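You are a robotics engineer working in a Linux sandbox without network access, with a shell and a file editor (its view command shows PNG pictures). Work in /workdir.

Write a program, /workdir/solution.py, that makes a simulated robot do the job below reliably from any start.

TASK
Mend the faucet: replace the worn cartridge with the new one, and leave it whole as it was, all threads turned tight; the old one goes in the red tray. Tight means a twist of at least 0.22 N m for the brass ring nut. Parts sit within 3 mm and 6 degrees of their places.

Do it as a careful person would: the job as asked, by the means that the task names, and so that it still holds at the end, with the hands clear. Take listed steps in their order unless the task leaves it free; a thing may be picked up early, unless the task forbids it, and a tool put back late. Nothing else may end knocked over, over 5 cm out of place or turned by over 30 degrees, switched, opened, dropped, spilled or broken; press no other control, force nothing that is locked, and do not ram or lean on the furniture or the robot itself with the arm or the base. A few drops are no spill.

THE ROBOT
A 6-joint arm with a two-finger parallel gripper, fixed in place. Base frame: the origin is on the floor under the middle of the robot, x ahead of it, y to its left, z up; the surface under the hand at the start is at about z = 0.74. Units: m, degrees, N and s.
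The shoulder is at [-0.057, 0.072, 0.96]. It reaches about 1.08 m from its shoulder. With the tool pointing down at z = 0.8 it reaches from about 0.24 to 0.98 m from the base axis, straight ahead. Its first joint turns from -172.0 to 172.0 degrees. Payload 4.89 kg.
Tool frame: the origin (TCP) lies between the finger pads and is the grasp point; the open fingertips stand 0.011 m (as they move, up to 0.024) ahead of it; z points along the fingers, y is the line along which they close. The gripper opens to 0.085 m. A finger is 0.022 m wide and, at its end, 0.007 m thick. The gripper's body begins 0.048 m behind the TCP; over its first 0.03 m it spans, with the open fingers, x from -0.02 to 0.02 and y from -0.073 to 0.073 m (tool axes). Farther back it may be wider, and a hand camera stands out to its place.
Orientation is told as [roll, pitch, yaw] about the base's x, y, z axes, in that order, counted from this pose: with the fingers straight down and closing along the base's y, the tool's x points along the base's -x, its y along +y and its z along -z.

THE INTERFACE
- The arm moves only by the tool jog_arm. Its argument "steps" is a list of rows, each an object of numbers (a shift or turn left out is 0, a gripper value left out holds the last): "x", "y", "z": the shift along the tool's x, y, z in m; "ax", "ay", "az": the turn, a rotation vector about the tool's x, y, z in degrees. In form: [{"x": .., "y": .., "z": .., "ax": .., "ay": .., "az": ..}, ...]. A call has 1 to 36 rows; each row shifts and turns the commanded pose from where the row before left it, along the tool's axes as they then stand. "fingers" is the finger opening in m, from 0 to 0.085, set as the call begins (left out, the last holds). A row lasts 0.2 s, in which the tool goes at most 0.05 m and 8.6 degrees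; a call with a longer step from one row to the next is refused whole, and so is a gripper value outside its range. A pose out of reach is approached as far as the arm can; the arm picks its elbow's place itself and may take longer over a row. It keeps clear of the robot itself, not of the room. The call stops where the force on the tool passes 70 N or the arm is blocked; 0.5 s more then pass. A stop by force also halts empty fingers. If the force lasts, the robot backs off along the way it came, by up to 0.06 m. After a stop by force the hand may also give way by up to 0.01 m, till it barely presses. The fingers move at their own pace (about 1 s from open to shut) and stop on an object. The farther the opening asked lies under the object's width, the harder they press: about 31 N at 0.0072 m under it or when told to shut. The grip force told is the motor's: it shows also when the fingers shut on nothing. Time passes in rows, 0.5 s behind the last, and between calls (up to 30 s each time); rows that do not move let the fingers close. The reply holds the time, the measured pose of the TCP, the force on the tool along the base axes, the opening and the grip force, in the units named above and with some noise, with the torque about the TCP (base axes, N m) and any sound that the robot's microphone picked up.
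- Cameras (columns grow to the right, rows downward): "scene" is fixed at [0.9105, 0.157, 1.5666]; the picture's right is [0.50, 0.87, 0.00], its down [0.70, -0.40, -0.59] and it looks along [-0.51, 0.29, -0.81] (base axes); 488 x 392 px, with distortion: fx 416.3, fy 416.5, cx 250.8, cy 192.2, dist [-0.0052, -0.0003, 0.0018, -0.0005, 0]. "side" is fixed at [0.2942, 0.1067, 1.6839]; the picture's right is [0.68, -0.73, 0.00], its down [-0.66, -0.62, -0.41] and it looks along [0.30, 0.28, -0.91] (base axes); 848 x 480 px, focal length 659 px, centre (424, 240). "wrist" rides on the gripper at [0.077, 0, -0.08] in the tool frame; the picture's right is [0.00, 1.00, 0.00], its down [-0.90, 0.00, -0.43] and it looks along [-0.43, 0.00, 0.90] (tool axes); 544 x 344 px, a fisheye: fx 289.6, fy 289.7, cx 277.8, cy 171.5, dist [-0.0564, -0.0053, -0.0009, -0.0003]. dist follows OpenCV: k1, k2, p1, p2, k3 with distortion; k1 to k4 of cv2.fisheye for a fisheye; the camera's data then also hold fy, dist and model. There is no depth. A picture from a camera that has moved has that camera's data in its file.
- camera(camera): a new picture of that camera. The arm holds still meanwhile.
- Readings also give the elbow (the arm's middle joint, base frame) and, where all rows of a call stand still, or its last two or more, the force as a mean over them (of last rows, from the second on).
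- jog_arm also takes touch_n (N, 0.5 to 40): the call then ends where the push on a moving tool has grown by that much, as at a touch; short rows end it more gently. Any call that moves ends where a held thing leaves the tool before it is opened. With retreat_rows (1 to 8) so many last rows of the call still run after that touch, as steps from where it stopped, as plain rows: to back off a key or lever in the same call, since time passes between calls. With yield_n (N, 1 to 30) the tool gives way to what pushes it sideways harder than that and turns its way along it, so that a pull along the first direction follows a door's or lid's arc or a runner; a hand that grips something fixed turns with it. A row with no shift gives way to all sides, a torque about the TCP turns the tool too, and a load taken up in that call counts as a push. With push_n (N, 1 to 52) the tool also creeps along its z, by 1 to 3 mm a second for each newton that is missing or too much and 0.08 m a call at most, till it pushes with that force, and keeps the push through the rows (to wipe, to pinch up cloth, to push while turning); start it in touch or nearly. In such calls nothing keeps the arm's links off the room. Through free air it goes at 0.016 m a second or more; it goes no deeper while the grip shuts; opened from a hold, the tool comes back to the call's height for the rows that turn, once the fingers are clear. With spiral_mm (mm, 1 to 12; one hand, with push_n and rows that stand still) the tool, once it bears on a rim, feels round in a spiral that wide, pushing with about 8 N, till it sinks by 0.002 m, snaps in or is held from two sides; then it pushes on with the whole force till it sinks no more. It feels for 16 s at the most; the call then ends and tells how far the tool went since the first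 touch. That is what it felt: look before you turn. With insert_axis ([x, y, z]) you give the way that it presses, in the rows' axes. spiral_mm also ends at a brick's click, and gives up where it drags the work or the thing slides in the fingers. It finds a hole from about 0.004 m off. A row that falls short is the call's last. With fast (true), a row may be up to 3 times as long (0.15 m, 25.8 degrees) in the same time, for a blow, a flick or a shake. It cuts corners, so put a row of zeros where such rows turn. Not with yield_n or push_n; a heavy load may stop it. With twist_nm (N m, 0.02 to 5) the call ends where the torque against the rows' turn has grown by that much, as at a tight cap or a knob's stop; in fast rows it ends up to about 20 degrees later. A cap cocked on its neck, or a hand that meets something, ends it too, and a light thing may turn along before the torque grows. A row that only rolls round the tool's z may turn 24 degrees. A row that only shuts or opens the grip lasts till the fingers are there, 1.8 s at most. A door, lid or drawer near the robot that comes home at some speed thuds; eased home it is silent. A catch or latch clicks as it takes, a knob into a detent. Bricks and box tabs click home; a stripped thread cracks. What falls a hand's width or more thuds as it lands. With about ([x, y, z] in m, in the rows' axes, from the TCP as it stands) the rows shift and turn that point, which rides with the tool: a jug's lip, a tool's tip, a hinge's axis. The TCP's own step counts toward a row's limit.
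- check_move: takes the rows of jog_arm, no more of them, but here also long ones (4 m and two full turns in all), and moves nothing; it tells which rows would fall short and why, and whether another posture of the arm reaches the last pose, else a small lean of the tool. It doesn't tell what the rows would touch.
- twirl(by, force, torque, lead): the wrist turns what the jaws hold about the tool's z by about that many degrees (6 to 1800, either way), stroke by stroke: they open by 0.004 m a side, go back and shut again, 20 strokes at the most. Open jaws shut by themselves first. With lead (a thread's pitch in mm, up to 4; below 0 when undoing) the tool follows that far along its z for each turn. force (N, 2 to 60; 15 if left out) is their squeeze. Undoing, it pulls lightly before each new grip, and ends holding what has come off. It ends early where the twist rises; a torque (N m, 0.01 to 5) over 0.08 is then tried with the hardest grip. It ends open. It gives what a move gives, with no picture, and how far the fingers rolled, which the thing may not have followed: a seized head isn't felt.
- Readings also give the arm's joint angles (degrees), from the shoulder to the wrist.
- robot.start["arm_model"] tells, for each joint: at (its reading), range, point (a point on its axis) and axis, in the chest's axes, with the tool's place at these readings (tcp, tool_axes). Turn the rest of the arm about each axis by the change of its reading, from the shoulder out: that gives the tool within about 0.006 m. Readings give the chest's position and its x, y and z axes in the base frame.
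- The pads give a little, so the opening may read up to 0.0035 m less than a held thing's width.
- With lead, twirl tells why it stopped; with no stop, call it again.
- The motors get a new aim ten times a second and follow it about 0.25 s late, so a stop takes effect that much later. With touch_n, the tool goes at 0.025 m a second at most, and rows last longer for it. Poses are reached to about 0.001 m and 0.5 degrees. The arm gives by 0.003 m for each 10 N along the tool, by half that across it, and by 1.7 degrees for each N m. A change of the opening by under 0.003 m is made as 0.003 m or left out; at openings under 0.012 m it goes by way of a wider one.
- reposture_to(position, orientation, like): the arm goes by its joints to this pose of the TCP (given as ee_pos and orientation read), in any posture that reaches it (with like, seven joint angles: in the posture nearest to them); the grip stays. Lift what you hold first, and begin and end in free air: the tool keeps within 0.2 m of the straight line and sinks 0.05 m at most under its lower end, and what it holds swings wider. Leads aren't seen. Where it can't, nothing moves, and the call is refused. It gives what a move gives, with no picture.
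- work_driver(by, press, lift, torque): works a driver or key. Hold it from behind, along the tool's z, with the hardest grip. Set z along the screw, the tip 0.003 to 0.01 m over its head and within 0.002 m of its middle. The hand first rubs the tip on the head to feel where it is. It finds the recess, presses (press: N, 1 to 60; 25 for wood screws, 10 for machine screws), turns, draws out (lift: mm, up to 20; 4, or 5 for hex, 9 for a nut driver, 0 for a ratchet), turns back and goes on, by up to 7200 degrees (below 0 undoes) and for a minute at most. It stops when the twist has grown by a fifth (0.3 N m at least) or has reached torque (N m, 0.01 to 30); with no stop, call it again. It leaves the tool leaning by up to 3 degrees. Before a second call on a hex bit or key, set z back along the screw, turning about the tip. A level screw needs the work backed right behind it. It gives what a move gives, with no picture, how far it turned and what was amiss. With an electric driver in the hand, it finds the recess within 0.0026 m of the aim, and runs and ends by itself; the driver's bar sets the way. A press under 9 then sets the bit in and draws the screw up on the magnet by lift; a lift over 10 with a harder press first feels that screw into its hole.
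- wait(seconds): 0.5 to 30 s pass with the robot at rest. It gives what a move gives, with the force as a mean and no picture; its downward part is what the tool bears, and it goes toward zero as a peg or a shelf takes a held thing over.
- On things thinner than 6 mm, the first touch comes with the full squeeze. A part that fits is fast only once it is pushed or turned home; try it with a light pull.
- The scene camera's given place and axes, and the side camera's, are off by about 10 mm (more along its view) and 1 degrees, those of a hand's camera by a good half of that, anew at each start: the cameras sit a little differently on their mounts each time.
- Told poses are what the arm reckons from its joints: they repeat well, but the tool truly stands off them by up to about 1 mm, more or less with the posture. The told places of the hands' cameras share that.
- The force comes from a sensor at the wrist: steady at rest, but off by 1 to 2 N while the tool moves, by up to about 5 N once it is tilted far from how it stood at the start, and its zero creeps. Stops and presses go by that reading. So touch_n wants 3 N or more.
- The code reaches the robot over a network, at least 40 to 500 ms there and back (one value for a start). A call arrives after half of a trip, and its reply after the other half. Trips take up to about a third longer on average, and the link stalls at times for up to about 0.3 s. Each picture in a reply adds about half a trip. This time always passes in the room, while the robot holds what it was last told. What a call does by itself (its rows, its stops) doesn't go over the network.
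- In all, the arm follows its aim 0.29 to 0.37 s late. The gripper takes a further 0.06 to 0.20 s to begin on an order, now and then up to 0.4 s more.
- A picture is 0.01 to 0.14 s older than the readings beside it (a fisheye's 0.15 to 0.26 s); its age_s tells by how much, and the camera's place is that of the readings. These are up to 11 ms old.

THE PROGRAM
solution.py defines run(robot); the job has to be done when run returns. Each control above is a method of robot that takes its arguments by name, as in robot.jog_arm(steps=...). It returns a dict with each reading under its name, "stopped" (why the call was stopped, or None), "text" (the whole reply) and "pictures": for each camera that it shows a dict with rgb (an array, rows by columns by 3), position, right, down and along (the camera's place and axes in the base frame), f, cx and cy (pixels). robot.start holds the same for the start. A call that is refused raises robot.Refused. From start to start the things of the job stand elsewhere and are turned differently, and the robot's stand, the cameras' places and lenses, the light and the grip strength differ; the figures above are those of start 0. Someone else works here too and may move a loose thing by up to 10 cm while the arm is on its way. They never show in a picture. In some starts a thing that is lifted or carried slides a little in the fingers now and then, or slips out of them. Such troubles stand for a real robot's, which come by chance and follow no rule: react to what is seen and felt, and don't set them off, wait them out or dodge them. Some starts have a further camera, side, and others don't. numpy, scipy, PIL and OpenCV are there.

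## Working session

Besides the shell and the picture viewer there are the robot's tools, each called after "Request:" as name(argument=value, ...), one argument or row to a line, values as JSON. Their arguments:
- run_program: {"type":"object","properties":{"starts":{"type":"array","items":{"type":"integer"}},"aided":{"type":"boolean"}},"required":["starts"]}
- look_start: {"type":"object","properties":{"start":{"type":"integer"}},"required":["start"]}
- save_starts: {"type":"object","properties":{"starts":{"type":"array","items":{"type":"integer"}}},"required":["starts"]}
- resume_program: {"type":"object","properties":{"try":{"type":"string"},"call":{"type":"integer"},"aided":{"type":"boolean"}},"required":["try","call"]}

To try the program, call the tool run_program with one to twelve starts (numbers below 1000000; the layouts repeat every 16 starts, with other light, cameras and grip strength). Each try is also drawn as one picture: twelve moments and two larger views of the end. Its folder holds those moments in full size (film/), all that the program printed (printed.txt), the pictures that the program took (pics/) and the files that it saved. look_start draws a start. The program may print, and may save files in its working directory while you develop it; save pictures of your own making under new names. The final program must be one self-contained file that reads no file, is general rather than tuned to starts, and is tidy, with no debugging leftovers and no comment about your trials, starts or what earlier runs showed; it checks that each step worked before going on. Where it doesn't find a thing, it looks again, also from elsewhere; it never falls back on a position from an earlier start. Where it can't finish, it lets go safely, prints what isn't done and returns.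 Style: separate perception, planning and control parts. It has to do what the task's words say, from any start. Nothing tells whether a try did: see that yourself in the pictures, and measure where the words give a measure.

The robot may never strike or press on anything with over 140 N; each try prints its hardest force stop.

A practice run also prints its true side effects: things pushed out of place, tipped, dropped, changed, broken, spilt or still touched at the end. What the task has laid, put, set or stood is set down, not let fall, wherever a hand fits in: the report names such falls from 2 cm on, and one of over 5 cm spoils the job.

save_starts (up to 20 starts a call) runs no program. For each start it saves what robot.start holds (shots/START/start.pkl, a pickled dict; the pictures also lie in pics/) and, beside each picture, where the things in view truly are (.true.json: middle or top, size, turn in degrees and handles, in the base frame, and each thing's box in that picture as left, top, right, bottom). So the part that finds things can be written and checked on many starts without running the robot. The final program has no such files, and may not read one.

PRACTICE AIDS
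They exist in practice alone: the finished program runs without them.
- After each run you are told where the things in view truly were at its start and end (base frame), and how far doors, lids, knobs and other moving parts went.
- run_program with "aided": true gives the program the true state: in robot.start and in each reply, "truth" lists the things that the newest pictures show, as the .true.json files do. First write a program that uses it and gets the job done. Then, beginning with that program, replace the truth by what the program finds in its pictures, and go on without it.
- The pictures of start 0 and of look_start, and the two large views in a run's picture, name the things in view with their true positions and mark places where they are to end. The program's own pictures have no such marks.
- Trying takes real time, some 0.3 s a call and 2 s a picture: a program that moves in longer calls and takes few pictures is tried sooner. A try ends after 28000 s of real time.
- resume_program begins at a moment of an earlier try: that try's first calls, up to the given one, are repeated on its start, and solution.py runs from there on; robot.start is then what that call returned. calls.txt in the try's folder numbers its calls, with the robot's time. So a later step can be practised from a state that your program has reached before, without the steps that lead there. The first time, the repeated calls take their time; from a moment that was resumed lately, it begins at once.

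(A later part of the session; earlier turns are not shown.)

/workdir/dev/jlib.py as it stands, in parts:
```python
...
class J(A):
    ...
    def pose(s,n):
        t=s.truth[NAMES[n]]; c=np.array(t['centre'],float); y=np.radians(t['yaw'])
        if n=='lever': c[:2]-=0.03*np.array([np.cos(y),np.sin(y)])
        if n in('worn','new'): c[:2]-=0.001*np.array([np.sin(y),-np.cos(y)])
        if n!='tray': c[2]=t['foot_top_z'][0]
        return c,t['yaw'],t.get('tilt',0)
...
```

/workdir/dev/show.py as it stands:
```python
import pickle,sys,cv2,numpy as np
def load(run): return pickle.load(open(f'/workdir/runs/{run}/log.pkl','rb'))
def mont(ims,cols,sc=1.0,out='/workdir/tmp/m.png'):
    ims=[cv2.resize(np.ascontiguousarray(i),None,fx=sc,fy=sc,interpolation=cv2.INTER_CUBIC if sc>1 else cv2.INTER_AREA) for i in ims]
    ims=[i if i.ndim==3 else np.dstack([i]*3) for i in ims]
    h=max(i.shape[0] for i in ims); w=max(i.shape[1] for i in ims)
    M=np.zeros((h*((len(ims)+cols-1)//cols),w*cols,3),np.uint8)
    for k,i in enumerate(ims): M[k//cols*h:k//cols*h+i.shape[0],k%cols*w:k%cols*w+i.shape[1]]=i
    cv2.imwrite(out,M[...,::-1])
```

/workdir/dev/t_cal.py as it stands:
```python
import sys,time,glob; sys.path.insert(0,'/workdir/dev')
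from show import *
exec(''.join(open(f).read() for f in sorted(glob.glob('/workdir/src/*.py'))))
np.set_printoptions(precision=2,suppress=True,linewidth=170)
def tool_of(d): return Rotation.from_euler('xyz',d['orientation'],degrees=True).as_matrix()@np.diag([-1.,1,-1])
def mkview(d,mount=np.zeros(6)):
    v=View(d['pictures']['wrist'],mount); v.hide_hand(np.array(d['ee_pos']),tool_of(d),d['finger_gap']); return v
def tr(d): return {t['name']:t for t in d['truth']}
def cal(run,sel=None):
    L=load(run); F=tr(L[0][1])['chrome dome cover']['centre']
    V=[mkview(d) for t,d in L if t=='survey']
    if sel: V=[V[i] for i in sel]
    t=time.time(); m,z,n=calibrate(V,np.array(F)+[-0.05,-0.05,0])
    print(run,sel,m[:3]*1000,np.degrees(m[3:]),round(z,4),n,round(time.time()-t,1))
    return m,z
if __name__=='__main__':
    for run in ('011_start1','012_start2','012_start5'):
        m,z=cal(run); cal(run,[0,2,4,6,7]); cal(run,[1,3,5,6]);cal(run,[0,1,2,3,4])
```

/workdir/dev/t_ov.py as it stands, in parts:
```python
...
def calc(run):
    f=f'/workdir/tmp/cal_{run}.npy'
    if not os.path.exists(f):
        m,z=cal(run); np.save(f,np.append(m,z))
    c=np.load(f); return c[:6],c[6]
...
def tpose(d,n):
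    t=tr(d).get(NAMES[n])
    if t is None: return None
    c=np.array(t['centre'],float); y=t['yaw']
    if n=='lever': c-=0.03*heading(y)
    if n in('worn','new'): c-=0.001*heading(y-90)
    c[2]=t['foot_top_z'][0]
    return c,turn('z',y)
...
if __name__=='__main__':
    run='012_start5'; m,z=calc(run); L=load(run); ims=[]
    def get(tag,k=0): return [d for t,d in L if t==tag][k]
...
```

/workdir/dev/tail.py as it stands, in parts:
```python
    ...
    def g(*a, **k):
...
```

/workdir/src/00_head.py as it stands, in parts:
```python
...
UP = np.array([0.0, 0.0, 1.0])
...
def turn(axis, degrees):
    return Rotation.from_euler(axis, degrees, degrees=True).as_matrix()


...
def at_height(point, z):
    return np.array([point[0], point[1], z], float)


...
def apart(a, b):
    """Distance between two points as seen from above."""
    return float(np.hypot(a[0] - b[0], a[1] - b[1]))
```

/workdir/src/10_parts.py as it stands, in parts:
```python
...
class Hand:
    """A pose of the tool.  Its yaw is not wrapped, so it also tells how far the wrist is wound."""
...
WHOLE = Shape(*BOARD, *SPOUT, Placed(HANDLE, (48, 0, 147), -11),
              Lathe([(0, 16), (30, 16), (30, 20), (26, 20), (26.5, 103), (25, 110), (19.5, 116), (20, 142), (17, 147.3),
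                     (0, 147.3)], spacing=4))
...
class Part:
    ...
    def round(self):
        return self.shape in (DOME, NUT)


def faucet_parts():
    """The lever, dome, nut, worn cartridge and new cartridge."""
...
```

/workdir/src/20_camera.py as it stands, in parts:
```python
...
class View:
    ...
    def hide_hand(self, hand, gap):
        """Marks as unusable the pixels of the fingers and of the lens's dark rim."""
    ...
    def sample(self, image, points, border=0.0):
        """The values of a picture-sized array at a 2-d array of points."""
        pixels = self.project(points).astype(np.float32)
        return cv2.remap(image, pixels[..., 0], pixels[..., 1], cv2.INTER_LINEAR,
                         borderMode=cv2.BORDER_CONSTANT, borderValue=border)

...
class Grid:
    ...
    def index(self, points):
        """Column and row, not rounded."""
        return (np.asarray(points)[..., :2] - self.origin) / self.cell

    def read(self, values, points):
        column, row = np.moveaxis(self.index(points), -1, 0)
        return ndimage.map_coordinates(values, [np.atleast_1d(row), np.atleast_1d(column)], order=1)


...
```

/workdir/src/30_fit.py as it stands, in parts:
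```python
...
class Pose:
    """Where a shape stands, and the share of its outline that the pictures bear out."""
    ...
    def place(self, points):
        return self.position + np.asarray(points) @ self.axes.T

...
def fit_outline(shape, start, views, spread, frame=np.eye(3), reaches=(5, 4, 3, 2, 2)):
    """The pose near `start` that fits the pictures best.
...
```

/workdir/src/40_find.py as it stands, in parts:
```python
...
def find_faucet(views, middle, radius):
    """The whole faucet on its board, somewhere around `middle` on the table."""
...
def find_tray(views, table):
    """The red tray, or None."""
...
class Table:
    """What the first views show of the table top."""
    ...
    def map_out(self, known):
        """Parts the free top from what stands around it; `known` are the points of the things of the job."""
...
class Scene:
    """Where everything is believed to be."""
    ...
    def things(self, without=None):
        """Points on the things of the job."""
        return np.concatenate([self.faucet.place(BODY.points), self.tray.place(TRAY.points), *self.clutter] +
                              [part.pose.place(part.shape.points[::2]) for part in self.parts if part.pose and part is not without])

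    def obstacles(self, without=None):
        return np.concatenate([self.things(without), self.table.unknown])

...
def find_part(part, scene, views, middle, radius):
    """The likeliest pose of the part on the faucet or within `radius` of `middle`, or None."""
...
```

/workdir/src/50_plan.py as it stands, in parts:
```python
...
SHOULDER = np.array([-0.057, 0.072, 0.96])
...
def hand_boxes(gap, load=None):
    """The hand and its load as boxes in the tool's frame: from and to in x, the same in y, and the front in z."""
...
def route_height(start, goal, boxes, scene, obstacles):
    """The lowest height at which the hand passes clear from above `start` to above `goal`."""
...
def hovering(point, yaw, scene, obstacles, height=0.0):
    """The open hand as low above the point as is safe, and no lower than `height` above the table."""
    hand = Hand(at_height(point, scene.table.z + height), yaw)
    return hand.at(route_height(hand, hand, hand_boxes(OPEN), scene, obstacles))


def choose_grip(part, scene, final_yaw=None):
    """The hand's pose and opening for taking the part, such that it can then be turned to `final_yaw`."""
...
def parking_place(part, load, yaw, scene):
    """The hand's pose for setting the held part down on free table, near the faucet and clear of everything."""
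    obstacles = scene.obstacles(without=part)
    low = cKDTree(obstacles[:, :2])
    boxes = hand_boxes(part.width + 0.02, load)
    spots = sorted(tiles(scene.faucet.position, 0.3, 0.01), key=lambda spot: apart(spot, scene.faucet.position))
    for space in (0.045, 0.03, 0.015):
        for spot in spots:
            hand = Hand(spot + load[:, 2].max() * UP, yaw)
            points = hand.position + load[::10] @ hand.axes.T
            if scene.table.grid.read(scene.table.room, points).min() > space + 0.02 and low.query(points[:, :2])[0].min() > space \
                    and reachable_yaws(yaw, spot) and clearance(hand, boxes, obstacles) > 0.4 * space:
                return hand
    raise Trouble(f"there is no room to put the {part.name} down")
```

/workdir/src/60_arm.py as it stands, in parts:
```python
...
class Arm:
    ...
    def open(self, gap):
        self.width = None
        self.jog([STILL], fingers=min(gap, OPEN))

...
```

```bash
        """Takes out what is left of the error after a move."""
        for _ in range(3):
            if apart(self.hand.position, goal.position) > 0.0003 or abs(self.hand.yaw - goal.yaw) > 0.7:
                self.move(goal)

    def lower(self, goal, pace=0.002):
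        """Goes down to the goal or to the first touch; tells whether it touched."""
        return not self.move(goal, pace, touch_n=4)

    def open(self, gap):
        self.width = None
        self.jog([STILL], fingers=min(gap, OPEN))

    def close(self, width):
        self.jog([STILL, STILL], fingers=0.0)
        if not self.grips(width):
            raise Mishap("the fingers did not close on the part")
        self.width = width

    def push(self, force, **options):
        """Presses along the tool, then eases off."""
        self.jog([STILL] * 4, push_n=force, **options)
        report = self.reading["text"]
        self.jog([{"z": -GIVE * max(self.lift - 1, 0)}, STILL])
        return report

    def feel_home(self, seat, rim, slack, yaws):
        """Lowers the held part into its seat, trying these small turns; tells whether it went in."""
        for yaw in yaws:
            aim = replace(seat, yaw=seat.yaw + yaw)
            above = aim.raised(rim + 0.011)
            self.move(above, 0.01)
            self.align(above)
            self.lower(aim.raised(-0.003))
            for _ in range(2):
                before = self.hand.position[2]
                if before - seat.position[2] > 0.0025:
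                    self.push(10, spiral_mm=4)
                if before - self.hand.position[2] < 0.002:
                    break
                self.lower(self.hand.at(seat.position[2] - 0.003))
            if self.hand.position[2] - seat.position[2] < slack:
                return True
            self.move(self.hand.at(above.position[2]), 0.005)
        return False

    def twirl(self, degrees, **options):
        """Turns a nut on its thread; tells how far the fingers rolled."""
        self.width = None
        self.reading = self.robot.twirl(by=degrees, lead=float(np.copysign(1.5, degrees)), force=25, **options)
        return abs(self.reading.get("fingers rolled", 0.0))

    def resists_twist(self, torque):
        """Whether the gripped nut bears this twist without turning on."""
        start = self.hand
        stopped = not self.jog([{"az": 0.4}] * 30, twist_nm=torque)
        firm = stopped and start.yaw - self.hand.yaw < 8
        self.open(self.gap + 0.02)
        return firm

    def resists_pull(self, unloaded, force):
        """Whether the gripped part stays put under a light pull."""
        start, firm = self.hand, False
        for _ in range(10):
            self.jog([{"z": -0.0004}, STILL, STILL, STILL])
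            firm = unloaded - self.lift > force
            if firm or self.told("pop"):
                break
        self.lower(self.hand.at(start.position[2]))
        return firm
EOF
cat > src/70_job.py <<'EOF'

# ---------------------------------------------------------------- the job

TRIES = 6
TIGHT = 0.4
# Views of the table around the faucet: offset of the aim in x and y, distance, yaw and pitch.
SURVEY = ((-0.08, -0.08, 0.30, 0, 20), (0.0, -0.05, 0.36, 0, 0), (-0.05, -0.05, 0.33, 45, 0), (-0.02, -0.03, 0.33, 90, -10),
          (0.0, -0.05, 0.33, 135, 0), (0.0, -0.05, 0.33, 180, 0), (-0.05, -0.08, 0.30, 180, 20), (-0.05, -0.08, 0.30, 90, 20))


class Job:
    def __init__(self, robot):
        self.robot, self.arm = robot, Arm(robot)
        self.lever, self.dome, self.nut, self.worn, self.new = self.parts = faucet_parts()
        self.mount, self.scene = np.zeros(6), None
        self.held = self.load = None

    # ---- looking

    def look(self):
        view = View(self.robot.camera(camera="wrist")["pictures"]["wrist"], self.mount)
        hand = self.arm.hand
        view.hide_hand(hand, self.arm.gap)
        if self.held:
            view.hide(hand.position + self.load @ hand.axes.T)
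        view.faucet = self.scene and self.scene.faucet
        return view

    def look_from_above(self, point, yaws, height=0.0):
        views = []
        for yaw in yaws:
            self.travel(hovering(point, yaw, self.scene, self.scene.obstacles(), height))
            views.append(self.look())
        return views

    def spot_faucet(self):
        """A rough pose of the faucet, seen from the height at which the hand starts."""
        z = self.arm.hand.position[2]
        cameras = [name for name in self.robot.start["pictures"] if name != "wrist"]
        places = likely_places([View(self.robot.camera(camera=name)["pictures"][name]) for name in cameras])
        places += [at_height(SHOULDER + 0.72 * heading(angle), TABLE_GUESS) for angle in (40, 20, 60, 0, -20)]
        for place in places:
            views = []
            for yaw in (60, 120):
                self.arm.move(aimed_at(place, 0.42, yaw).at(z))
                views.append(self.look())
            faucet = find_faucet(views, place, 0.22)
            if faucet.score > WELL_SEEN:
                yield faucet

    def survey(self):
        """Calibrates the camera and maps the faucet, the tray, the new cartridge and the free table."""
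        for rough in self.spot_faucet():
            views = []
            for x, y, distance, yaw, pitch in SURVEY:
                self.arm.move(aimed_at(at_height(rough.position + (x, y, 0), TABLE_GUESS + 0.02), distance, yaw, pitch))
                views.append(self.look())
            self.arm.move(Hand(self.arm.hand.position, 90).at(self.robot.start["ee_pos"][2]))
            mount, z, agreeing = calibrate(views, rough.position + (-0.05, -0.05, 0))
            faucet = find_faucet(views[1::2], at_height(rough.position, z), 0.05)
            faucet = fit_outline(WHOLE, faucet, views, (3, 3, 1, 0.05, 0.05, 2))
            if agreeing > 100 and faucet.score > 1.25 * WELL_SEEN:
                break
        else:
            raise Trouble("the faucet was not found")
        self.mount, faucet = mount, Pose(faucet.position, turn("z", faucet.yaw))
        table = Table(views, faucet)
        tray = find_tray(views[::2], table) or find_tray(views[1::2], table)
        if not tray:
            raise Trouble("the red tray was not found")
        self.scene = Scene(table, faucet, tray, self.parts)
        table.map_out(self.scene.things())
        for view in views:
            view.faucet = faucet
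        self.new.pose = find_part(self.new, self.scene, views[1::2], faucet.position, 0.35)
        if not self.new.pose:
            self.new.pose = Pose(faucet.position - (0.15, 0, 0))
            self.locate(self.new)
        table.map_out(self.scene.things())

    def inspect(self, part):
        """Looks closely at where the part should be and takes its pose; returns the views if it is there."""
        middle = part.pose.place(part.shape.middle)
        yaws = (-90, 0, 90, 180) if part is self.new and not part.seated else (0, 90)
        yaws = sorted((easy_yaw(middle) - 45 + yaw for yaw in yaws), key=lambda yaw: yaw * np.sign(easy_yaw(middle) - self.arm.hand.yaw))
        views = self.look_from_above(middle, yaws)
        if part.seated:
            pose = fit_outline(part.shape, part.pose, views, (2, 2, 1.5, 0.2, 0.2, 2), reaches=(3, 2, 2))
        else:
            pose = find_part(part, self.scene, views[:2], middle, 0.03)
            if pose and part.shape is CARTRIDGE:
                pose = turn_cartridge(pose, views)
        if not pose or pose.score < WELL_SEEN:
            return None
        part.pose = pose
        return views

    def locate(self, part):
        """Finds the part: where it was last, else around there, else anywhere on the table."""
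        last = part.pose.position
        for radius, height, yaws in ((0.14, 0.22, (0, 90)), (0.14, 0.2, (180, -45)), (0.35, 0.3, (45, 135)), (0.35, 0.3, (0, 90, 180))):
            views = self.inspect(part)
            if views:
                return views
            part.seated = False
            middle = last if radius < 0.3 else self.scene.faucet.position - (0.05, 0.05, 0)
            part.pose = find_part(part, self.scene, self.look_from_above(middle, yaws, height), middle, radius) or part.pose
        views = self.inspect(part)
        if not views:
            raise Trouble(f"the {part.name} was not found")
        return views

    # ---- handling

    def travel(self, goal):
        """Up, across and down to the goal, clear of everything known."""
        arm = self.arm
        boxes = hand_boxes(arm.gap, self.load if self.held else None)
        z = route_height(arm.hand, goal, boxes, self.scene, self.scene.obstacles(without=self.held))
        pace = 0.025 if self.held else 0.04
        for stop in (arm.hand.at(z), goal.at(z), goal):
            if np.linalg.norm(stop.position - arm.hand.position) > 0.003 or abs(stop.yaw - arm.hand.yaw) > 2:
                if not arm.move(stop, pace):
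                    raise Mishap("the hand was stopped on its way")

    def reach(self, part, final_yaw=None):
        """Brings the open fingers round the part, after a last look at it."""
        views = self.locate(part)
        grip, gap = choose_grip(part, self.scene, final_yaw)
        self.travel(hovering(grip.position, grip.yaw, self.scene, self.scene.obstacles()))
        if self.arm.hand.position[2] > grip.position[2] + 0.05 and self.arm.lower(grip.raised(0.04), 0.005):
            raise Mishap(f"something is in the way of the {part.name}")
        view = self.look()
        now = fit_outline(part.shape, part.pose, [view], STANDING, reaches=(4, 3, 2))
        if now.score < 0.8 * WELL_SEEN or apart(now.position, part.pose.position) > 0.003:
            raise Mishap(f"the {part.name} has moved")
        if not part.seated:
            part.pose = fit_outline(part.shape, part.pose, views + [view], STANDING, reaches=(2, 2, 2))
        grip = Hand(part.pose.place(part.hold * UP), grip.yaw if part.round else
                    part.pose.yaw + min(part.grips, key=lambda option: abs(wrap(part.pose.yaw + option - grip.yaw))))
        grip.yaw = self.arm.hand.yaw + wrap(grip.yaw - self.arm.hand.yaw)
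        self.arm.open(gap)
        if self.arm.lower(grip, 0.004):
            raise Mishap(f"something is in the way of the {part.name}")
        self.arm.align(grip)

    def take(self, part, final_yaw=None):
        """Grips the part and draws it clear of where it stands."""
        self.reach(part, final_yaw)
        arm, grip = self.arm, self.arm.hand
        if part is self.nut and apart(part.pose.position, self.scene.faucet.position) < 0.012:
            self.unscrew()
        arm.close(part.width)
        self.held, part.seated = part, False
        self.grip_yaw = arm.hand.yaw - part.pose.yaw
        upright = Pose(grip.position - part.hold * UP, turn("z", grip.yaw - self.grip_yaw))
        self.load = (upright.place(part.shape.points) - grip.position) @ grip.axes
        if not arm.move(arm.hand.raised(0.015), 0.003, touch_n=25):
            raise Mishap(f"the {part.name} is stuck")

    def unscrew(self):
        for _ in range(5):
            self.arm.twirl(-1500, torque=1.0)
            if self.arm.told("come off"):
                return
        raise Trouble("the nut does not come off")

    def release(self, pose):
        """Lets the held part go at this pose and draws the hand up."""
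        part, self.held = self.held, None
        part.pose = pose
        self.arm.open(part.width + 0.02)
        self.arm.move(self.arm.hand.raised(0.04), 0.02)
        self.arm.open(OPEN)

    def set_down(self, goal):
        """Lowers the held part until it stands, with the hand at about `goal`, and lets it go."""
        part, arm = self.held, self.arm
        for _ in range(2):
            if not arm.lower(goal.raised(0.014), 0.005):
                break
        else:
            return False
        arm.lower(goal.raised(-0.005))
        self.release(Pose(goal.position - part.hold * UP, turn("z", arm.hand.yaw - self.grip_yaw)))
        return True

    def park(self):
        """Puts the held part on a free piece of the table."""
        part = self.held
        for _ in range(TRIES):
            goal = parking_place(part, self.load, self.arm.hand.yaw, self.scene)
            self.travel(goal.raised(CARTRIDGE.high[2] + MARGIN))
            spot = Pose(goal.position - part.hold * UP, turn("z", goal.yaw - self.grip_yaw))
            if self.is_bare(spot.place(part.shape.points * (1.3, 1.3, 0))) and self.set_down(goal):
                return
            self.scene.clutter.append(spot.place(CARTRIDGE.points[::2]))
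        raise Trouble(f"there is no room to put the {part.name} down")

    def is_bare(self, points):
        view = self.look()
        patch = view.silhouette(points) & view.usable
        return (patch & ~view.colours["wood"]).sum() <= 0.12 * patch.sum()

    def put_in_tray(self):
        for rise in np.linspace(0.11, 0.2, TRIES):
            goal = Hand(self.scene.tray.position + (TRAY_FLOOR + self.held.hold) * UP, self.arm.hand.yaw)
            self.travel(goal.raised(rise))
            tray = find_tray([self.look()], self.scene.table)
            if tray:
                self.scene.tray = tray
                if apart(tray.position, goal.position) < 0.012 and self.set_down(goal):
                    return
        raise Trouble("the red tray was not found")

    def recover(self):
        """After a mishap: opens the hand and draws it up, so that the next try begins with a look."""
        arm = self.arm
        if self.held:
            if arm.width:
                arm.lower(arm.hand.at(self.scene.table.z + self.held.hold - 0.005))
            self.held.pose = Pose(at_height(arm.hand.position, self.scene.floor(arm.hand.position)), turn("z", arm.hand.yaw - self.grip_yaw))
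            arm.open(self.held.width + 0.02)
        elif arm.reading["grip_force"] > 10:
            arm.open(arm.gap + 0.02)
        self.held = None
        arm.move(Hand(arm.hand.position + 0.05 * UP, arm.hand.yaw), 0.02)
        arm.open(OPEN)

    def persist(self, attempt, *arguments):
        """Repeats an attempt until it tells that its aim is reached."""
        why = "it did not work"
        for _ in range(TRIES):
            try:
                if attempt(*arguments):
                    return
            except Mishap as mishap:
                why = str(mishap)
                self.recover()
        raise Trouble(why)

    # ---- the steps

    def take_off(self, part):
        if not part.seated:
            self.locate(part)
        if apart(part.pose.position, self.scene.faucet.position) < 0.08:
            self.take(part)
            self.park()
            self.locate(part)
        return apart(part.pose.position, self.scene.faucet.position) >= 0.08

    def find_axis(self):
        """The bare brass nut shows the faucet's axis more exactly than the chrome did."""
        middle = self.scene.faucet.position
        views = self.look_from_above(middle, (180, 90, 0, -90))
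        nut = fit_outline(NUT, Pose(middle + (self.nut.seat - 0.004) * UP), views, (2, 2, 2, 0.1, 0.1, 1))
        if nut.score > WELL_SEEN:
            self.scene.faucet.position = at_height(nut.position, middle[2])
            self.nut.pose, self.worn.pose = Pose(nut.position), self.scene.seat(self.worn)
        return nut.score > WELL_SEEN

    def discard(self, part):
        self.take(part)
        self.put_in_tray()
        self.locate(part)
        return self.scene.in_tray(part.pose.place(part.shape.middle))

    def put_on(self, part):
        seat = self.scene.seat(part)
        self.take(part, seat.yaw)
        goal = Hand(seat.position + part.hold * UP, easy_yaw(seat.position) + wrap(seat.yaw + self.grip_yaw - easy_yaw(seat.position)))
        self.travel(goal.raised(part.rim + MARGIN))
        if not self.arm.feel_home(goal, part.rim, part.slack, (0, 0) if part.round else (0, 5, -5, 10, -10)):
            self.park()
            return False
        self.arm.push(8)
        self.release(seat)
        part.seated = True
        part.seated = bool(self.inspect(part))
        return part.seated

    def tighten(self):
        arm, seat = self.arm, self.scene.seat(self.nut)
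        grip = Hand(seat.position + self.nut.hold * UP, easy_yaw(seat.position))
        self.travel(grip.raised(0.04))
        arm.open(self.nut.width + 0.02)
        for _ in range(4):
            arm.lower(replace(grip, yaw=arm.hand.yaw), 0.004)
            arm.twirl(1500, torque=TIGHT)
            if arm.reading["stopped"]:
                break
        arm.close(self.nut.width)
        tight = arm.resists_twist(0.3)
        arm.move(arm.hand.raised(0.04), 0.02)
        arm.open(OPEN)
        return tight

    def press_lever(self):
        """Presses the lever onto the stem with the shut fingertips, then tries it with a light pull."""
        arm, seat = self.arm, self.scene.seat(self.lever)
        grip = Hand(seat.position + self.lever.hold * UP, reachable_yaws(seat.yaw, seat.position)[0])
        self.travel(grip.raised(0.045))
        arm.jog([STILL], fingers=0.0)
        arm.lower(grip.raised(fingertip(0.0) - 0.004))
        any("snap" in arm.push(force) for force in (30, 38, 46))
        arm.move(grip.raised(0.04), 0.01)
        arm.open(self.lever.width + 0.02)
        arm.lower(grip, 0.004)
        arm.jog([STILL] * 4)
        unloaded = arm.lift
        arm.close(self.lever.width)
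        fast = arm.resists_pull(unloaded, 2.5)
        arm.open(self.lever.width + 0.02)
        arm.move(grip.raised(0.04), 0.02)
        arm.open(OPEN)
        return fast

    def steps(self):
        return [("find the parts", self.survey),
                ("take the lever off", lambda: self.persist(self.take_off, self.lever)),
                ("take the dome off", lambda: self.persist(self.take_off, self.dome)),
                ("find the faucet's axis", lambda: self.persist(self.find_axis)),
                ("unscrew the nut", lambda: self.persist(self.take_off, self.nut)),
                ("put the worn cartridge in the tray", lambda: self.persist(self.discard, self.worn)),
                ("put the new cartridge in", lambda: self.persist(self.put_on, self.new)),
                ("put the nut on", lambda: self.persist(self.put_on, self.nut)),
                ("tighten the nut", lambda: self.persist(self.tighten)),
                ("put the dome on", lambda: self.persist(self.put_on, self.dome)),
                ("put the lever on", lambda: self.persist(self.put_on, self.lever)),
                ("press the lever home", lambda: self.persist(self.press_lever))]

    def withdraw(self):
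        """Puts down whatever is still held and takes the hand clear."""
        try:
            if self.held:
                self.park()
        except (Trouble, Mishap):
            self.recover()
        hand = self.arm.hand
        self.arm.move(Hand(hand.position, hand.yaw).at(self.robot.start["ee_pos"][2]))


def run(robot):
    job = Job(robot)
    steps = job.steps()
    for done, (name, step) in enumerate(steps):
        try:
            step()
        except (Trouble, Mishap, robot.Refused) as trouble:
            print(f"Could not {name}: {trouble}. Not done: {', '.join(left for left, _ in steps[done:])}.")
            break
    else:
        print("The faucet is mended, and the worn cartridge is in the red tray.")
    job.withdraw()
EOF
cat > dev/tail.py <<'EOF'


# ======== development wrapper (not part of the final program)
import pickle, time, traceback, functools
np.set_printoptions(precision=4, suppress=True, linewidth=200)
_run = run
_LOG = []; _S = dict(depth=0, truth={}, job=None, last=None)
_N = {"lever": "chrome lever", "dome": "chrome dome cover", "nut": "brass ring nut", "worn cartridge": "worn cartridge", "new cartridge": "new cartridge"}
def _p(*a): print(f"{_S['last']['t']:5.0f}", '  ' * _S['depth'], *a)
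def _truth(part):
    t = _S['truth'].get(_N[part.name])
    if not t: return ''
    c = np.array(t['centre'], float); y = t.get('yaw', 0)
    if part.name == 'lever': c -= 0.03 * heading(y)
    if 'cartr' in part.name: c -= 0.001 * heading(y - 90)
    c[2] = t['foot_top_z'][0]
    return f"ERR {np.round((part.pose.position - c) * 1000, 1)} yaw {wrap(part.pose.yaw - y):.1f} truetilt {t.get('tilt')}"
def _fmt(x):
    if isinstance(x, Pose): return f"Pose({x.position} yaw {x.yaw:.1f} tilt {x.tilt:.1f} sc {x.score:.2f})"
    if isinstance(x, Hand): return f"Hand({x.position} yaw {x.yaw:.1f} p {x.pitch:.0f})"
    if isinstance(x, Part): return x.name
    if isinstance(x, (list, tuple)) and x and isinstance(x[0], View): return f"{len(x)} views"
    if isinstance(x, tuple): return '(' + ', '.join(map(_fmt, x)) + ')'
    if isinstance(x, (Scene, Job, Arm, Table, Shape)): return ''
    if isinstance(x, np.ndarray) and x.size > 6: return 'arr'
    if isinstance(x, float): return f"{x:.4g}"
    if callable(x): return getattr(x, '__name__', 'f')
    return str(x)[:60].replace('\n', ' ')
def _wrap(f, enter=False):
    @functools.wraps(f)
    def g(*a, **k):
        args = ' '.join(s for s in map(_fmt, a) if s)
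        if enter: _p('>', f.__name__, args, f"[call {_S['calls']}]"); _S['depth'] += 1
        t = time.process_time()
        try: r = f(*a, **k)
        except Exception as e:
            if enter: _S['depth'] -= 1
            _p('!', f.__name__, type(e).__name__, e); raise
        if enter: _S['depth'] -= 1
        extra = ''
        if f.__name__ in ('inspect', 'reach'): extra = _fmt(a[1].pose) + ' ' + _truth(a[1])
        if f.__name__ in ('find_axis', 'survey'): extra = _fmt(a[0].scene.faucet) + _fmt(a[0].new.pose) + str(a[0].mount)
        if f.__name__ in ('lower', 'push', 'align'): extra = f"at {a[0].hand.position} F {a[0].lift}"; r_ = r
        if f.__name__ == 'lower' and not r: return r
        _p('<' if enter else '-', f.__name__, '' if enter else args, '=>', _fmt(r) if f.__name__ != 'push' else '', extra, f"cpu {time.process_time() - t:.0f}" if time.process_time() - t > 3 and not enter else '')
        return r
    return g
for _n in ('find_faucet', 'find_tray', 'find_part', 'calibrate', 'choose_grip', 'parking_place', 'turn_cartridge'):
    if _n in globals(): globals()[_n] = _wrap(globals()[_n])
for _n in ('inspect', 'reach', 'is_bare', 'set_down', 'recover'):
    if hasattr(Job, _n): setattr(Job, _n, _wrap(getattr(Job, _n)))
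for _n in ('survey', 'take_off', 'find_axis', 'discard', 'put_on', 'tighten', 'press_lever', 'stand_up', 'final_look'):
    if hasattr(Job, _n): setattr(Job, _n, _wrap(getattr(Job, _n), True))
for _n in ('lower', 'push', 'feel_home', 'resists_twist', 'resists_pull'):
    setattr(Arm, _n, _wrap(getattr(Arm, _n)))
class _Robot:
    def __init__(s, r): s.r = r; s.start = r.start; s.Refused = r.Refused; _S['last'] = r.start; _S['calls'] = 0
    def __getattr__(s, name):
        def call(**k):
            _S['calls'] += 1
            d = getattr(s.r, name)(**k)
            if name == 'camera':
                for t in d.get('truth') or []:
                    o = _S['truth'].get(t['name']); j = _S['job']
                    c = lambda t: np.array(t.get('centre') or t.get('top'))
                    if o and 'tube' not in t['name'] and apart(c(o), c(t)) > 0.004 and not (j and j.held and _N[j.held.name] == t['name']):
                        _p('TRUE moved', t['name'], c(o), '->', c(t), 'yaw', t.get('yaw'), 'tilt', t.get('tilt'))
                    _S['truth'][t['name']] = t
                _LOG.append((f"{_S['calls']}", dict(_S['last'], **d)))
                return d
            _S['last'] = d
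            ex = [l for l in d['text'].split('\n') if not l.startswith(('t:', 'ee_pos', 'orientation', 'ft_', 'finger_gap', 'grip_force', 'joint angles', 'elbow', 'chest', 'joints allow', 'mean force', 'stops so far'))]
            ex = [l.replace('; the commanded pose is now the measured one', '') for l in ex]
            if ex and not (len(ex) == 1 and 'touch' in ex[0] and 'stopped' in ex[0]): _p('    *', name, ' | '.join(ex)[:250], 'z', d['ee_pos'][2], 'gap', d['finger_gap'], 'Tz', d['ft_torque'][2])
            return d
        return call
_init = Job.__init__
def _i(self, robot): _init(self, robot); _S['job'] = self
Job.__init__ = _i
def run(robot):
    try: _run(_Robot(robot))
    except Exception: traceback.print_exc(); print(traceback.format_exc())
    j = _S['job']
    try: pickle.dump(dict(log=_LOG, mount=j.mount, faucet=j.scene and (j.scene.faucet.position, j.scene.faucet.yaw)), open('log.pkl', 'wb'))
    except Exception as e: print('no log', e)
EOF
cat > mk.sh <<'EOF'
#!/bin/bash
cd /workdir
if [ "$1" = final ]; then cat src/*.py > solution.py; else cat src/*.py dev/tail.py > solution.py; fi
python -c "import ast;ast.parse(open('solution.py').read())" && python -c "import solution" && wc -l solution.py
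EOF
chmod +x mk.sh; ./mk.sh; python -m pyflakes solution.py 2>&1 | head
```

```text
1445 solution.py
python3.13: No module named pyflakes
```

```bash
cd /workdir/dev; python - <<'EOF'
s=open('t_cal.py').read()
s=s.replace("v.hide_hand(np.array(d['ee_pos']),tool_of(d),d['finger_gap'])","v.hide_hand(Hand(np.array(d['ee_pos']),*d['orientation'][::-1]),d['finger_gap'])")
open('t_cal.py','w').write(s)
EOF
cat > t_scene.py <<'EOF'
from t_ov import *
ims=[]
for run in ('011_start1','012_start2','012_start5'):
    m,z=calc(run); L=load(run); F=at_height(tr(L[0][1])['chrome dome cover']['centre'],z)
    S=[d for t,d in L if t=='survey']; V=[mkview(d,m) for d in S]
    t=time.time(); f=find_faucet(V[1::2],F+[0.005,0.003,0],0.05); f=fit_outline(WHOLE,f,V,(3,3,1,.05,.05,2)); print(run,(f.position-F)*1000,round(f.yaw,1),round(f.score,2),time.time()-t)
    f=Pose(f.position,turn('z',f.yaw)); T=Table(V,f); tray=find_tray(V[::2],T); parts=faucet_parts(); sc=Scene(T,f,tray,parts); T.map_out(sc.things()); print(time.time()-t)
    for v in V: v.faucet=f
    parts[4].pose=find_part(parts[4],sc,V[1::2],f.position,0.35); print('new',(parts[4].pose.position-tpose(S[0],'new')[0])*1000,parts[4].pose.score,time.time()-t); T.map_out(sc.things())
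    im=V[6].sample(V[6].rgb,T.cells); im=cv2.resize(im,None,fx=3,fy=3)
    def dots(P,c):
        for u in T.grid.index(P): cv2.circle(im,tuple((u*3+1).astype(int).tolist()),1,c,-1)
    dots(T.unknown,(255,0,255)); dots(T.cells[T.top&~ndimage.binary_erosion(T.top)],(0,255,0))
    for p in parts[:3]:
        t=time.time(); g,gap=choose_grip(p,sc); load_=(p.pose.place(p.shape.points)-g.position)@g.axes; h=parking_place(p,load_,g.yaw,sc)
        print(p.name,round(g.yaw),gap,h.position-F,route_height(g,h,hand_boxes(p.width,load_),sc,sc.obstacles(p)),round(time.time()-t,1)); p.pose=Pose(h.position-p.hold*UP,p.pose.axes); p.seated=False
    print('new grip',choose_grip(parts[4],sc,0), [round(hovering(parts[4].pose.position,y,sc,sc.obstacles()).position[2],3) for y in (-90,0,90,180)])
    dots(sc.things()[::3],(0,0,255)); ims.append(im[::-1])
mont(ims,3,0.85)
EOF
python t_scene.py
```

```text
011_start1 [ 0.14 -0.54  0.4 ] 0.0 0.5 2.89630126953125
5.585955619812012
new [ 1.05 -0.5  -0.01] 0.4839478458865982 8.880427598953247
lever 0 0.06 [-0.09 -0.14  0.03] 0.9230605726511534 0.1
dome 30 0.073 [-0.13  0.06  0.03] 0.9214605726511534 0.1
nut 30 0.066 [0.11 0.12 0.02] 0.9194605726511534 0.1
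new grip (Hand(position=array([0.42, 0.55, 0.82]), yaw=np.float64(58.84891414968553), pitch=0.0, roll=0.0), 0.028999999999999998) [np.float64(0.859), np.float64(0.859), np.float64(0.859), np.float64(0.859)]
012_start2 [-0.37 -0.13  1.62] -0.1 0.42 2.806615114212036
5.230600357055664
new [ 0.37 -0.17  0.3 ] 0.3914736588545866 8.117202043533325
lever 0 0.06 [-0.04 -0.13  0.03] 0.9233386391773537 0.1
dome 30 0.073 [-0.13 -0.08  0.03] 0.9217386391773538 0.1
nut 30 0.066 [-0.23 -0.08  0.03] 0.9197386391773538 0.2
new grip (Hand(position=array([0.39, 0.53, 0.82]), yaw=np.float64(26.32892706274388), pitch=0.0, roll=0.0), 0.028999999999999998) [np.float64(0.86), np.float64(0.86), np.float64(0.86), np.float64(0.86)]
012_start5 [-0.7   0.17  1.08] 0.2 0.49 2.6326863765716553
5.046713352203369
new [-0.68 -0.62 -0.16] 0.4757912937400796 8.04434847831726
lever 0 0.06 [-0.   -0.14  0.03] 0.9229570333133086 0.1
dome 30 0.073 [-0.14  0.    0.03] 0.9213570333133086 0.1
nut 30 0.066 [-0.22 -0.06  0.03] 0.9193570333133086 0.2
new grip (Hand(position=array([0.5 , 0.39, 0.82]), yaw=np.float64(65.67970871533392), pitch=0.0, roll=0.0), 0.028999999999999998) [np.float64(0.859), np.float64(0.859), np.float64(0.859), np.float64(0.859)]
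```

View /workdir/tmp/m.png

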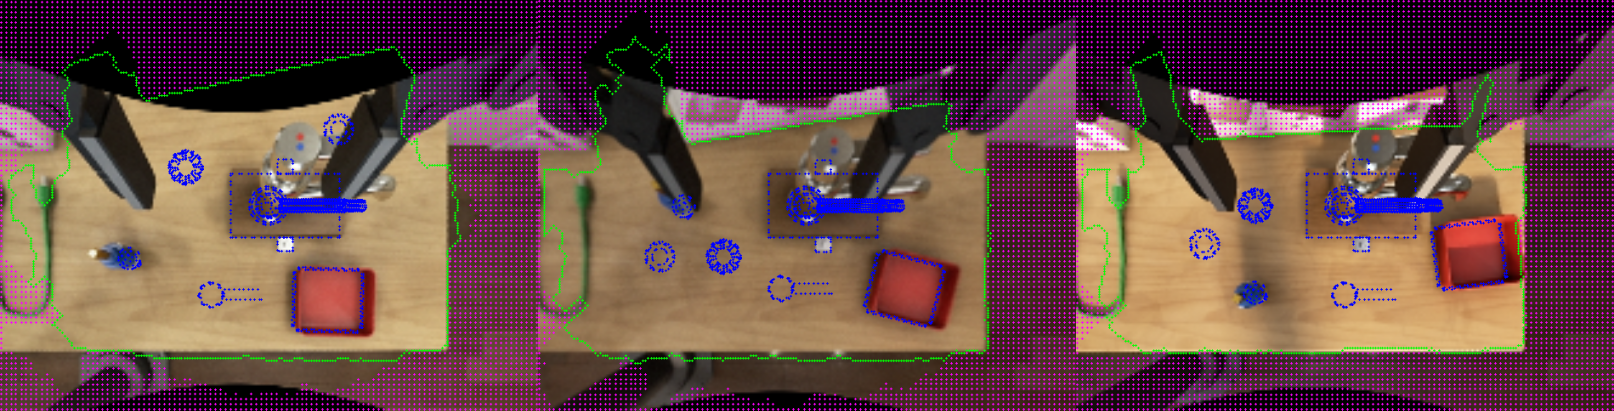

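```bash
cd /workdir; python - <<'EOF'
s=open('src/50_plan.py').read()
s=s.replace("key=lambda spot: apart(spot, scene.faucet.position))","key=lambda spot: apart(spot, scene.faucet.position) + 0.4 * apart(spot, SHOULDER))")
open('src/50_plan.py','w').write(s)
EOF
./mk.sh
```

```text
1445 solution.py
```

Request:
run_program(
  starts=[1,3,4],
  aided=true,
)

```text
start 1: the program ran to its end; ended at 635 s after 214 calls; force stops 0; side effects: none; picture: runs/015_start1/film.png
truly, at the start (base frame, m): new cartridge middle [0.418, 0.548, 0.779], turned 148.0 degrees; chrome dome cover middle [0.637, 0.63, 0.841], turned 0.0 degrees; chrome lever middle [0.667, 0.63, 0.879], turned 0.0 degrees; red tray top [0.73, 0.482, 0.744], turned -2.0 degrees
truly, at the end (base frame, m): new cartridge middle [0.418, 0.548, 0.779], turned 148.0 degrees; chrome dome cover middle [0.497, 0.66, 0.755], turned 0.0 degrees; brass ring nut middle [0.679, 0.742, 0.748], turned -125.0 degrees; chrome lever middle [0.577, 0.49, 0.758], turned 0.0 degrees; worn cartridge middle [0.637, 0.628, 0.838], turned -2.0 degrees; red tray top [0.73, 0.482, 0.744], turned -2.0 degrees; red tray middle [0.73, 0.482, 0.754], turned -2.0 degrees; faucet leaflet middle [0.623, 0.932, 0.873], turned 12.0 degrees
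rtridge None => (Hand([0.6381 0.629  0.8774] yaw -1.8 p 0), 0.029)  
  590        * jog_arm stopped in row 3: the force on the tool changed by as much as was asked; the commanded pose now lies on the row's line, as far along as the tool got z 0.8606 gap 0.0367 Tz 0.01
  590    - lower Hand([0.6381 0.629  0.8774] yaw -1.8 p 0) 0.004 => True at [0.6383 0.6286 0.8606] F -0.6 
  590    ! reach Mishap something is in the way of the worn cartridge
  590  ! discard Mishap something is in the way of the worn cartridge
  594  - recover  => None  
  594  > discard worn cartridge [call 189]
  601    - inspect worn cartridge => 2 views Pose([0.6379 0.629  0.7982] yaw -1.6 tilt 0.1 sc 0.50) ERR [ 0.8 -0.  -0.8] yaw -0.6 truetilt 0 
  601    - choose_grip worn cartridge None => (Hand([0.6378 0.629  0.8772] yaw -1.6 p 0), 0.029)  
  609        * jog_arm stopped in row 6: the force on the tool changed by as much as was asked; the commanded pose now lies on the row's line, as far along as the tool got z 0.87 gap 0.0367 Tz 0.0
  609    - lower Hand([0.6378 0.629  0.8772] yaw -1.6 p 0) 0.004 => True at [0.6379 0.6288 0.87  ] F -0.5 
  609    ! reach Mishap something is in the way of the worn cartridge
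  609  ! discard Mishap something is in the way of the worn cartridge
  614  - recover  => None  
  614  > discard worn cartridge [call 201]
  620    - inspect worn cartridge => 2 views Pose([0.6376 0.6294 0.7985] yaw -1.7 tilt 0.1 sc 0.50) ERR [ 0.5 -0.6 -0.5] yaw 0.3 truetilt 0 
  620    - choose_grip worn cartridge None => (Hand([0.6374 0.6294 0.8775] yaw -1.7 p 0), 0.029)  
  628        * jog_arm stopped in row 6: the force on the tool changed by as much as was asked; the commanded pose now lies on the row's line, as far along as the tool got z 0.871 gap 0.0367 Tz 0.01
  628    - lower Hand([0.6374 0.6294 0.8775] yaw -1.7 p 0) 0.004 => True at [0.6373 0.6291 0.871 ] F -0.5 
  628    ! reach Mishap something is in the way of the worn cartridge
  628  ! discard Mishap something is in the way of the worn cartridge
  632  - recover  => None  
Could not put the worn cartridge in the tray: something is in the way of the worn cartridge. Not done: put the worn cartridge in the tray, put the new cartridge in, put the nut on, tighten the nut, put the dome on, put the lever on, press the lever home.
  635      * jog_arm out of reach, approached as far as the arm can: row 5 (row 5: joint 3 at its end (1 is at the shoulder); short by 0.031 m and 0.0 degrees) z 1.0632 gap 0.0848 Tz 0.01

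start 3: the program ran to its end; ended at 506 s after 195 calls; force stops 0; side effects: none; picture: runs/015_start3/film.png
truly, at the start (base frame, m): new cartridge middle [0.532, 0.412, 0.779], turned 95.0 degrees; chrome dome cover middle [0.587, 0.53, 0.841], turned 0.0 degrees; chrome lever middle [0.617, 0.53, 0.879], turned 0.0 degrees; red tray top [0.764, 0.452, 0.744], turned -6.0 degrees; red tube middle [0.069, 0.435, 0.744]; green tube middle [0.202, 0.435, 0.744]; red tube plug middle [0.109, 0.547, 0.748], turned 0.0 degrees; green tube plug middle [0.162, 0.547, 0.748], turned 0.0 degrees; red tube plug middle [0.029, 0.547, 0.748], turned 0.0 degrees; green tube plug middle [0.242, 0.547, 0.748], turned 0.0 degrees
truly, at the end (base frame, m): new cartridge middle [0.532, 0.412, 0.779], turned 95.0 degrees; chrome dome cover middle [0.447, 0.56, 0.755], turned 0.0 degrees; brass ring nut middle [0.616, 0.389, 0.748], turned 87.0 degrees; chrome lever middle [0.436, 0.469, 0.758], turned 0.0 degrees; worn cartridge middle [0.587, 0.529, 0.838], turned 0.0 degrees; red tray top [0.764, 0.452, 0.744], turned -6.0 degrees; faucet leaflet middle [0.551, 0.762, 0.873], turned -15.0 degrees; red tray middle [0.764, 0.452, 0.754], turned -6.0 degrees
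142]
  432    - inspect worn cartridge => 2 views Pose([0.5869 0.5298 0.7987] yaw 0.5 tilt 0.1 sc 0.49) ERR [-0.1 -0.2 -0.3] yaw 0.5 truetilt 0 
  432    - choose_grip worn cartridge None => (Hand([0.5871 0.5299 0.8777] yaw 0.5 p 0), 0.029)  
  440        * jog_arm stopped in row 6: the force on the tool changed by as much as was asked; the commanded pose now lies on the row's line, as far along as the tool got z 0.8728 gap 0.0369 Tz 0.02
  440    - lower Hand([0.5871 0.5299 0.8777] yaw 0.5 p 0) 0.004 => True at [0.5872 0.5295 0.8728] F -0.4 
  440    ! reach Mishap something is in the way of the worn cartridge
  440  ! discard Mishap something is in the way of the worn cartridge
  444  - recover  => None  
  444  > discard worn cartridge [call 154]
  451    - inspect worn cartridge => 2 views Pose([0.5865 0.53   0.7984] yaw -0.3 tilt 0.1 sc 0.47) ERR [-0.6 -0.  -0.6] yaw 0.7 truetilt 0 
  451    - choose_grip worn cartridge None => (Hand([0.5866 0.5301 0.8774] yaw -0.3 p 0), 0.029)  
  458    - reach worn cartridge None => None Pose([0.5865 0.53   0.7984] yaw -0.3 tilt 0.1 sc 0.47) ERR [-0.6 -0.  -0.6] yaw 0.7 truetilt 0 
  459  ! discard Mishap the fingers did not close on the part
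  464  - recover  => None  
  464  > discard worn cartridge [call 167]
  470    - inspect worn cartridge => 2 views Pose([0.5865 0.5295 0.7986] yaw 0.2 tilt 0.1 sc 0.49) ERR [-0.5 -0.5 -0.4] yaw 0.2 truetilt 0 
  470    - choose_grip worn cartridge None => (Hand([0.5866 0.5296 0.8776] yaw 0.2 p 0), 0.029)  
  479    - reach worn cartridge None => None Pose([0.5865 0.5295 0.7986] yaw 0.2 tilt 0.1 sc 0.49) ERR [-0.5 -0.5 -0.4] yaw 0.2 truetilt 0 
  480  ! discard Mishap the fingers did not close on the part
  485  - recover  => None  
  485  > discard worn cartridge [call 181]
  491    - inspect worn cartridge => 2 views Pose([0.5866 0.5294 0.7989] yaw 0.1 tilt 0.1 sc 0.47) ERR [-0.4 -0.6 -0.1] yaw 0.1 truetilt 0 
  491    - choose_grip worn cartridge None => (Hand([0.5868 0.5295 0.8779] yaw 0.1 p 0), 0.029)  
  499    - reach worn cartridge None => None Pose([0.5866 0.5294 0.7989] yaw 0.1 tilt 0.1 sc 0.47) ERR [-0.4 -0.6 -0.1] yaw 0.1 truetilt 0 
  500  ! discard Mishap the fingers did not close on the part
  505  - recover  => None  
Could not put the worn cartridge in the tray: the fingers did not close on the part. Not done: put the worn cartridge in the tray, put the new cartridge in, put the nut on, tighten the nut, put the dome on, put the lever on, press the lever home.

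start 4: the program ran to its end; ended at 1026 s after 399 calls; force stops 0; side effects: none; picture: runs/015_start4/film.png
truly, at the start (base frame, m): new cartridge middle [0.445, 0.463, 0.779], turned -20.0 degrees; chrome dome cover middle [0.637, 0.58, 0.841], turned 0.0 degrees; chrome lever middle [0.667, 0.58, 0.879], turned 0.0 degrees; red tray top [0.816, 0.471, 0.744], turned -35.0 degrees; green tube middle [0.252, 0.484, 0.744]; green tube plug middle [0.292, 0.597, 0.748], turned 0.0 degrees; red tube middle [0.119, 0.485, 0.744]; green tube plug middle [0.212, 0.597, 0.748], turned 0.0 degrees; red tube plug middle [0.159, 0.597, 0.748], turned 0.0 degrees; red tube plug middle [0.079, 0.597, 0.748], turned 0.0 degrees
truly, at the end (base frame, m): new cartridge middle [0.637, 0.579, 0.838], turned 0.0 degrees; chrome dome cover middle [0.638, 0.58, 0.841], turned 1.0 degrees; brass ring nut middle [0.637, 0.58, 0.836], turned -112.0 degrees; chrome lever middle [0.628, 0.494, 0.753], turned -20.0 degrees; worn cartridge middle [0.811, 0.472, 0.783], turned -2.0 degrees; red tray top [0.816, 0.471, 0.744], turned -35.0 degrees; red tray middle [0.816, 0.471, 0.754], turned -35.0 degrees; faucet leaflet middle [0.623, 0.875, 0.873], turned -8.0 degrees
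 sc 0.27)  
  967    - inspect lever => 2 views Pose([0.6012 0.5039 0.7407] yaw -29.3 tilt 0.0 sc 0.27) ERR [ 1.4 -0.4  9.7] yaw -9.3 truetilt 175 
  967    - choose_grip lever 0.06763 => (Hand([0.6012 0.5039 0.7667] yaw -29.3 p 0), 0.06)  
  978        * jog_arm stopped in row 17: the force on the tool changed by as much as was asked; the commanded pose now lies on the row's line, as far along as the tool got z 0.8234 gap 0.0851 Tz 0.01
  978    - lower Hand([0.6012 0.5039 0.8067] yaw -29.3 p 0) 0.005 => True at [0.6019 0.5046 0.8234] F 1.2 
  978    ! reach Mishap something is in the way of the lever
  978  ! put_on Mishap something is in the way of the lever
  980  - recover  => None  
  980  > put_on lever [call 376]
  989    - find_part lever 2 views [0.6012 0.5039 0.7577] 0.03 => Pose([0.6009 0.5039 0.7407] yaw -29.6 tilt 0.0 sc 0.26)  
  989    - inspect lever => 2 views Pose([0.6009 0.5039 0.7407] yaw -29.6 tilt 0.0 sc 0.26) ERR [ 1.1 -0.3  9.7] yaw -9.6 truetilt 175 
  989    - choose_grip lever 0.06763 => (Hand([0.6009 0.5039 0.7667] yaw -29.6 p 0), 0.06)  
  999        * jog_arm stopped in row 17: the force on the tool changed by as much as was asked; the commanded pose now lies on the row's line, as far along as the tool got z 0.8229 gap 0.0851 Tz 0.03
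  999    - lower Hand([0.6009 0.5039 0.8067] yaw -29.6 p 0) 0.005 => True at [0.6009 0.5045 0.8229] F 1.4 
  999    ! reach Mishap something is in the way of the lever
  999  ! put_on Mishap something is in the way of the lever
 1002  - recover  => None  
 1002  > put_on lever [call 387]
 1010    - find_part lever 2 views [0.6009 0.5039 0.7576] 0.03 => Pose([0.6012 0.5039 0.7407] yaw -29.7 tilt 0.0 sc 0.28)  
 1010    - inspect lever => 2 views Pose([0.6012 0.5039 0.7407] yaw -29.7 tilt 0.0 sc 0.28) ERR [ 1.4 -0.4  9.7] yaw -9.7 truetilt 175 
 1010    - choose_grip lever 0.06763 => (Hand([0.6012 0.5039 0.7667] yaw -29.7 p 0), 0.06)  
 1020        * jog_arm stopped in row 17: the force on the tool changed by as much as was asked; the commanded pose now lies on the row's line, as far along as the tool got z 0.8227 gap 0.0851 Tz 0.03
 1020    - lower Hand([0.6012 0.5039 0.8067] yaw -29.7 p 0) 0.005 => True at [0.6011 0.5043 0.8227] F 0.9 
 1020    ! reach Mishap something is in the way of the lever
 1020  ! put_on Mishap something is in the way of the lever
 1023  - recover  => None  
Could not put the lever on: something is in the way of the lever. Not done: put the lever on, press the lever home.
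```

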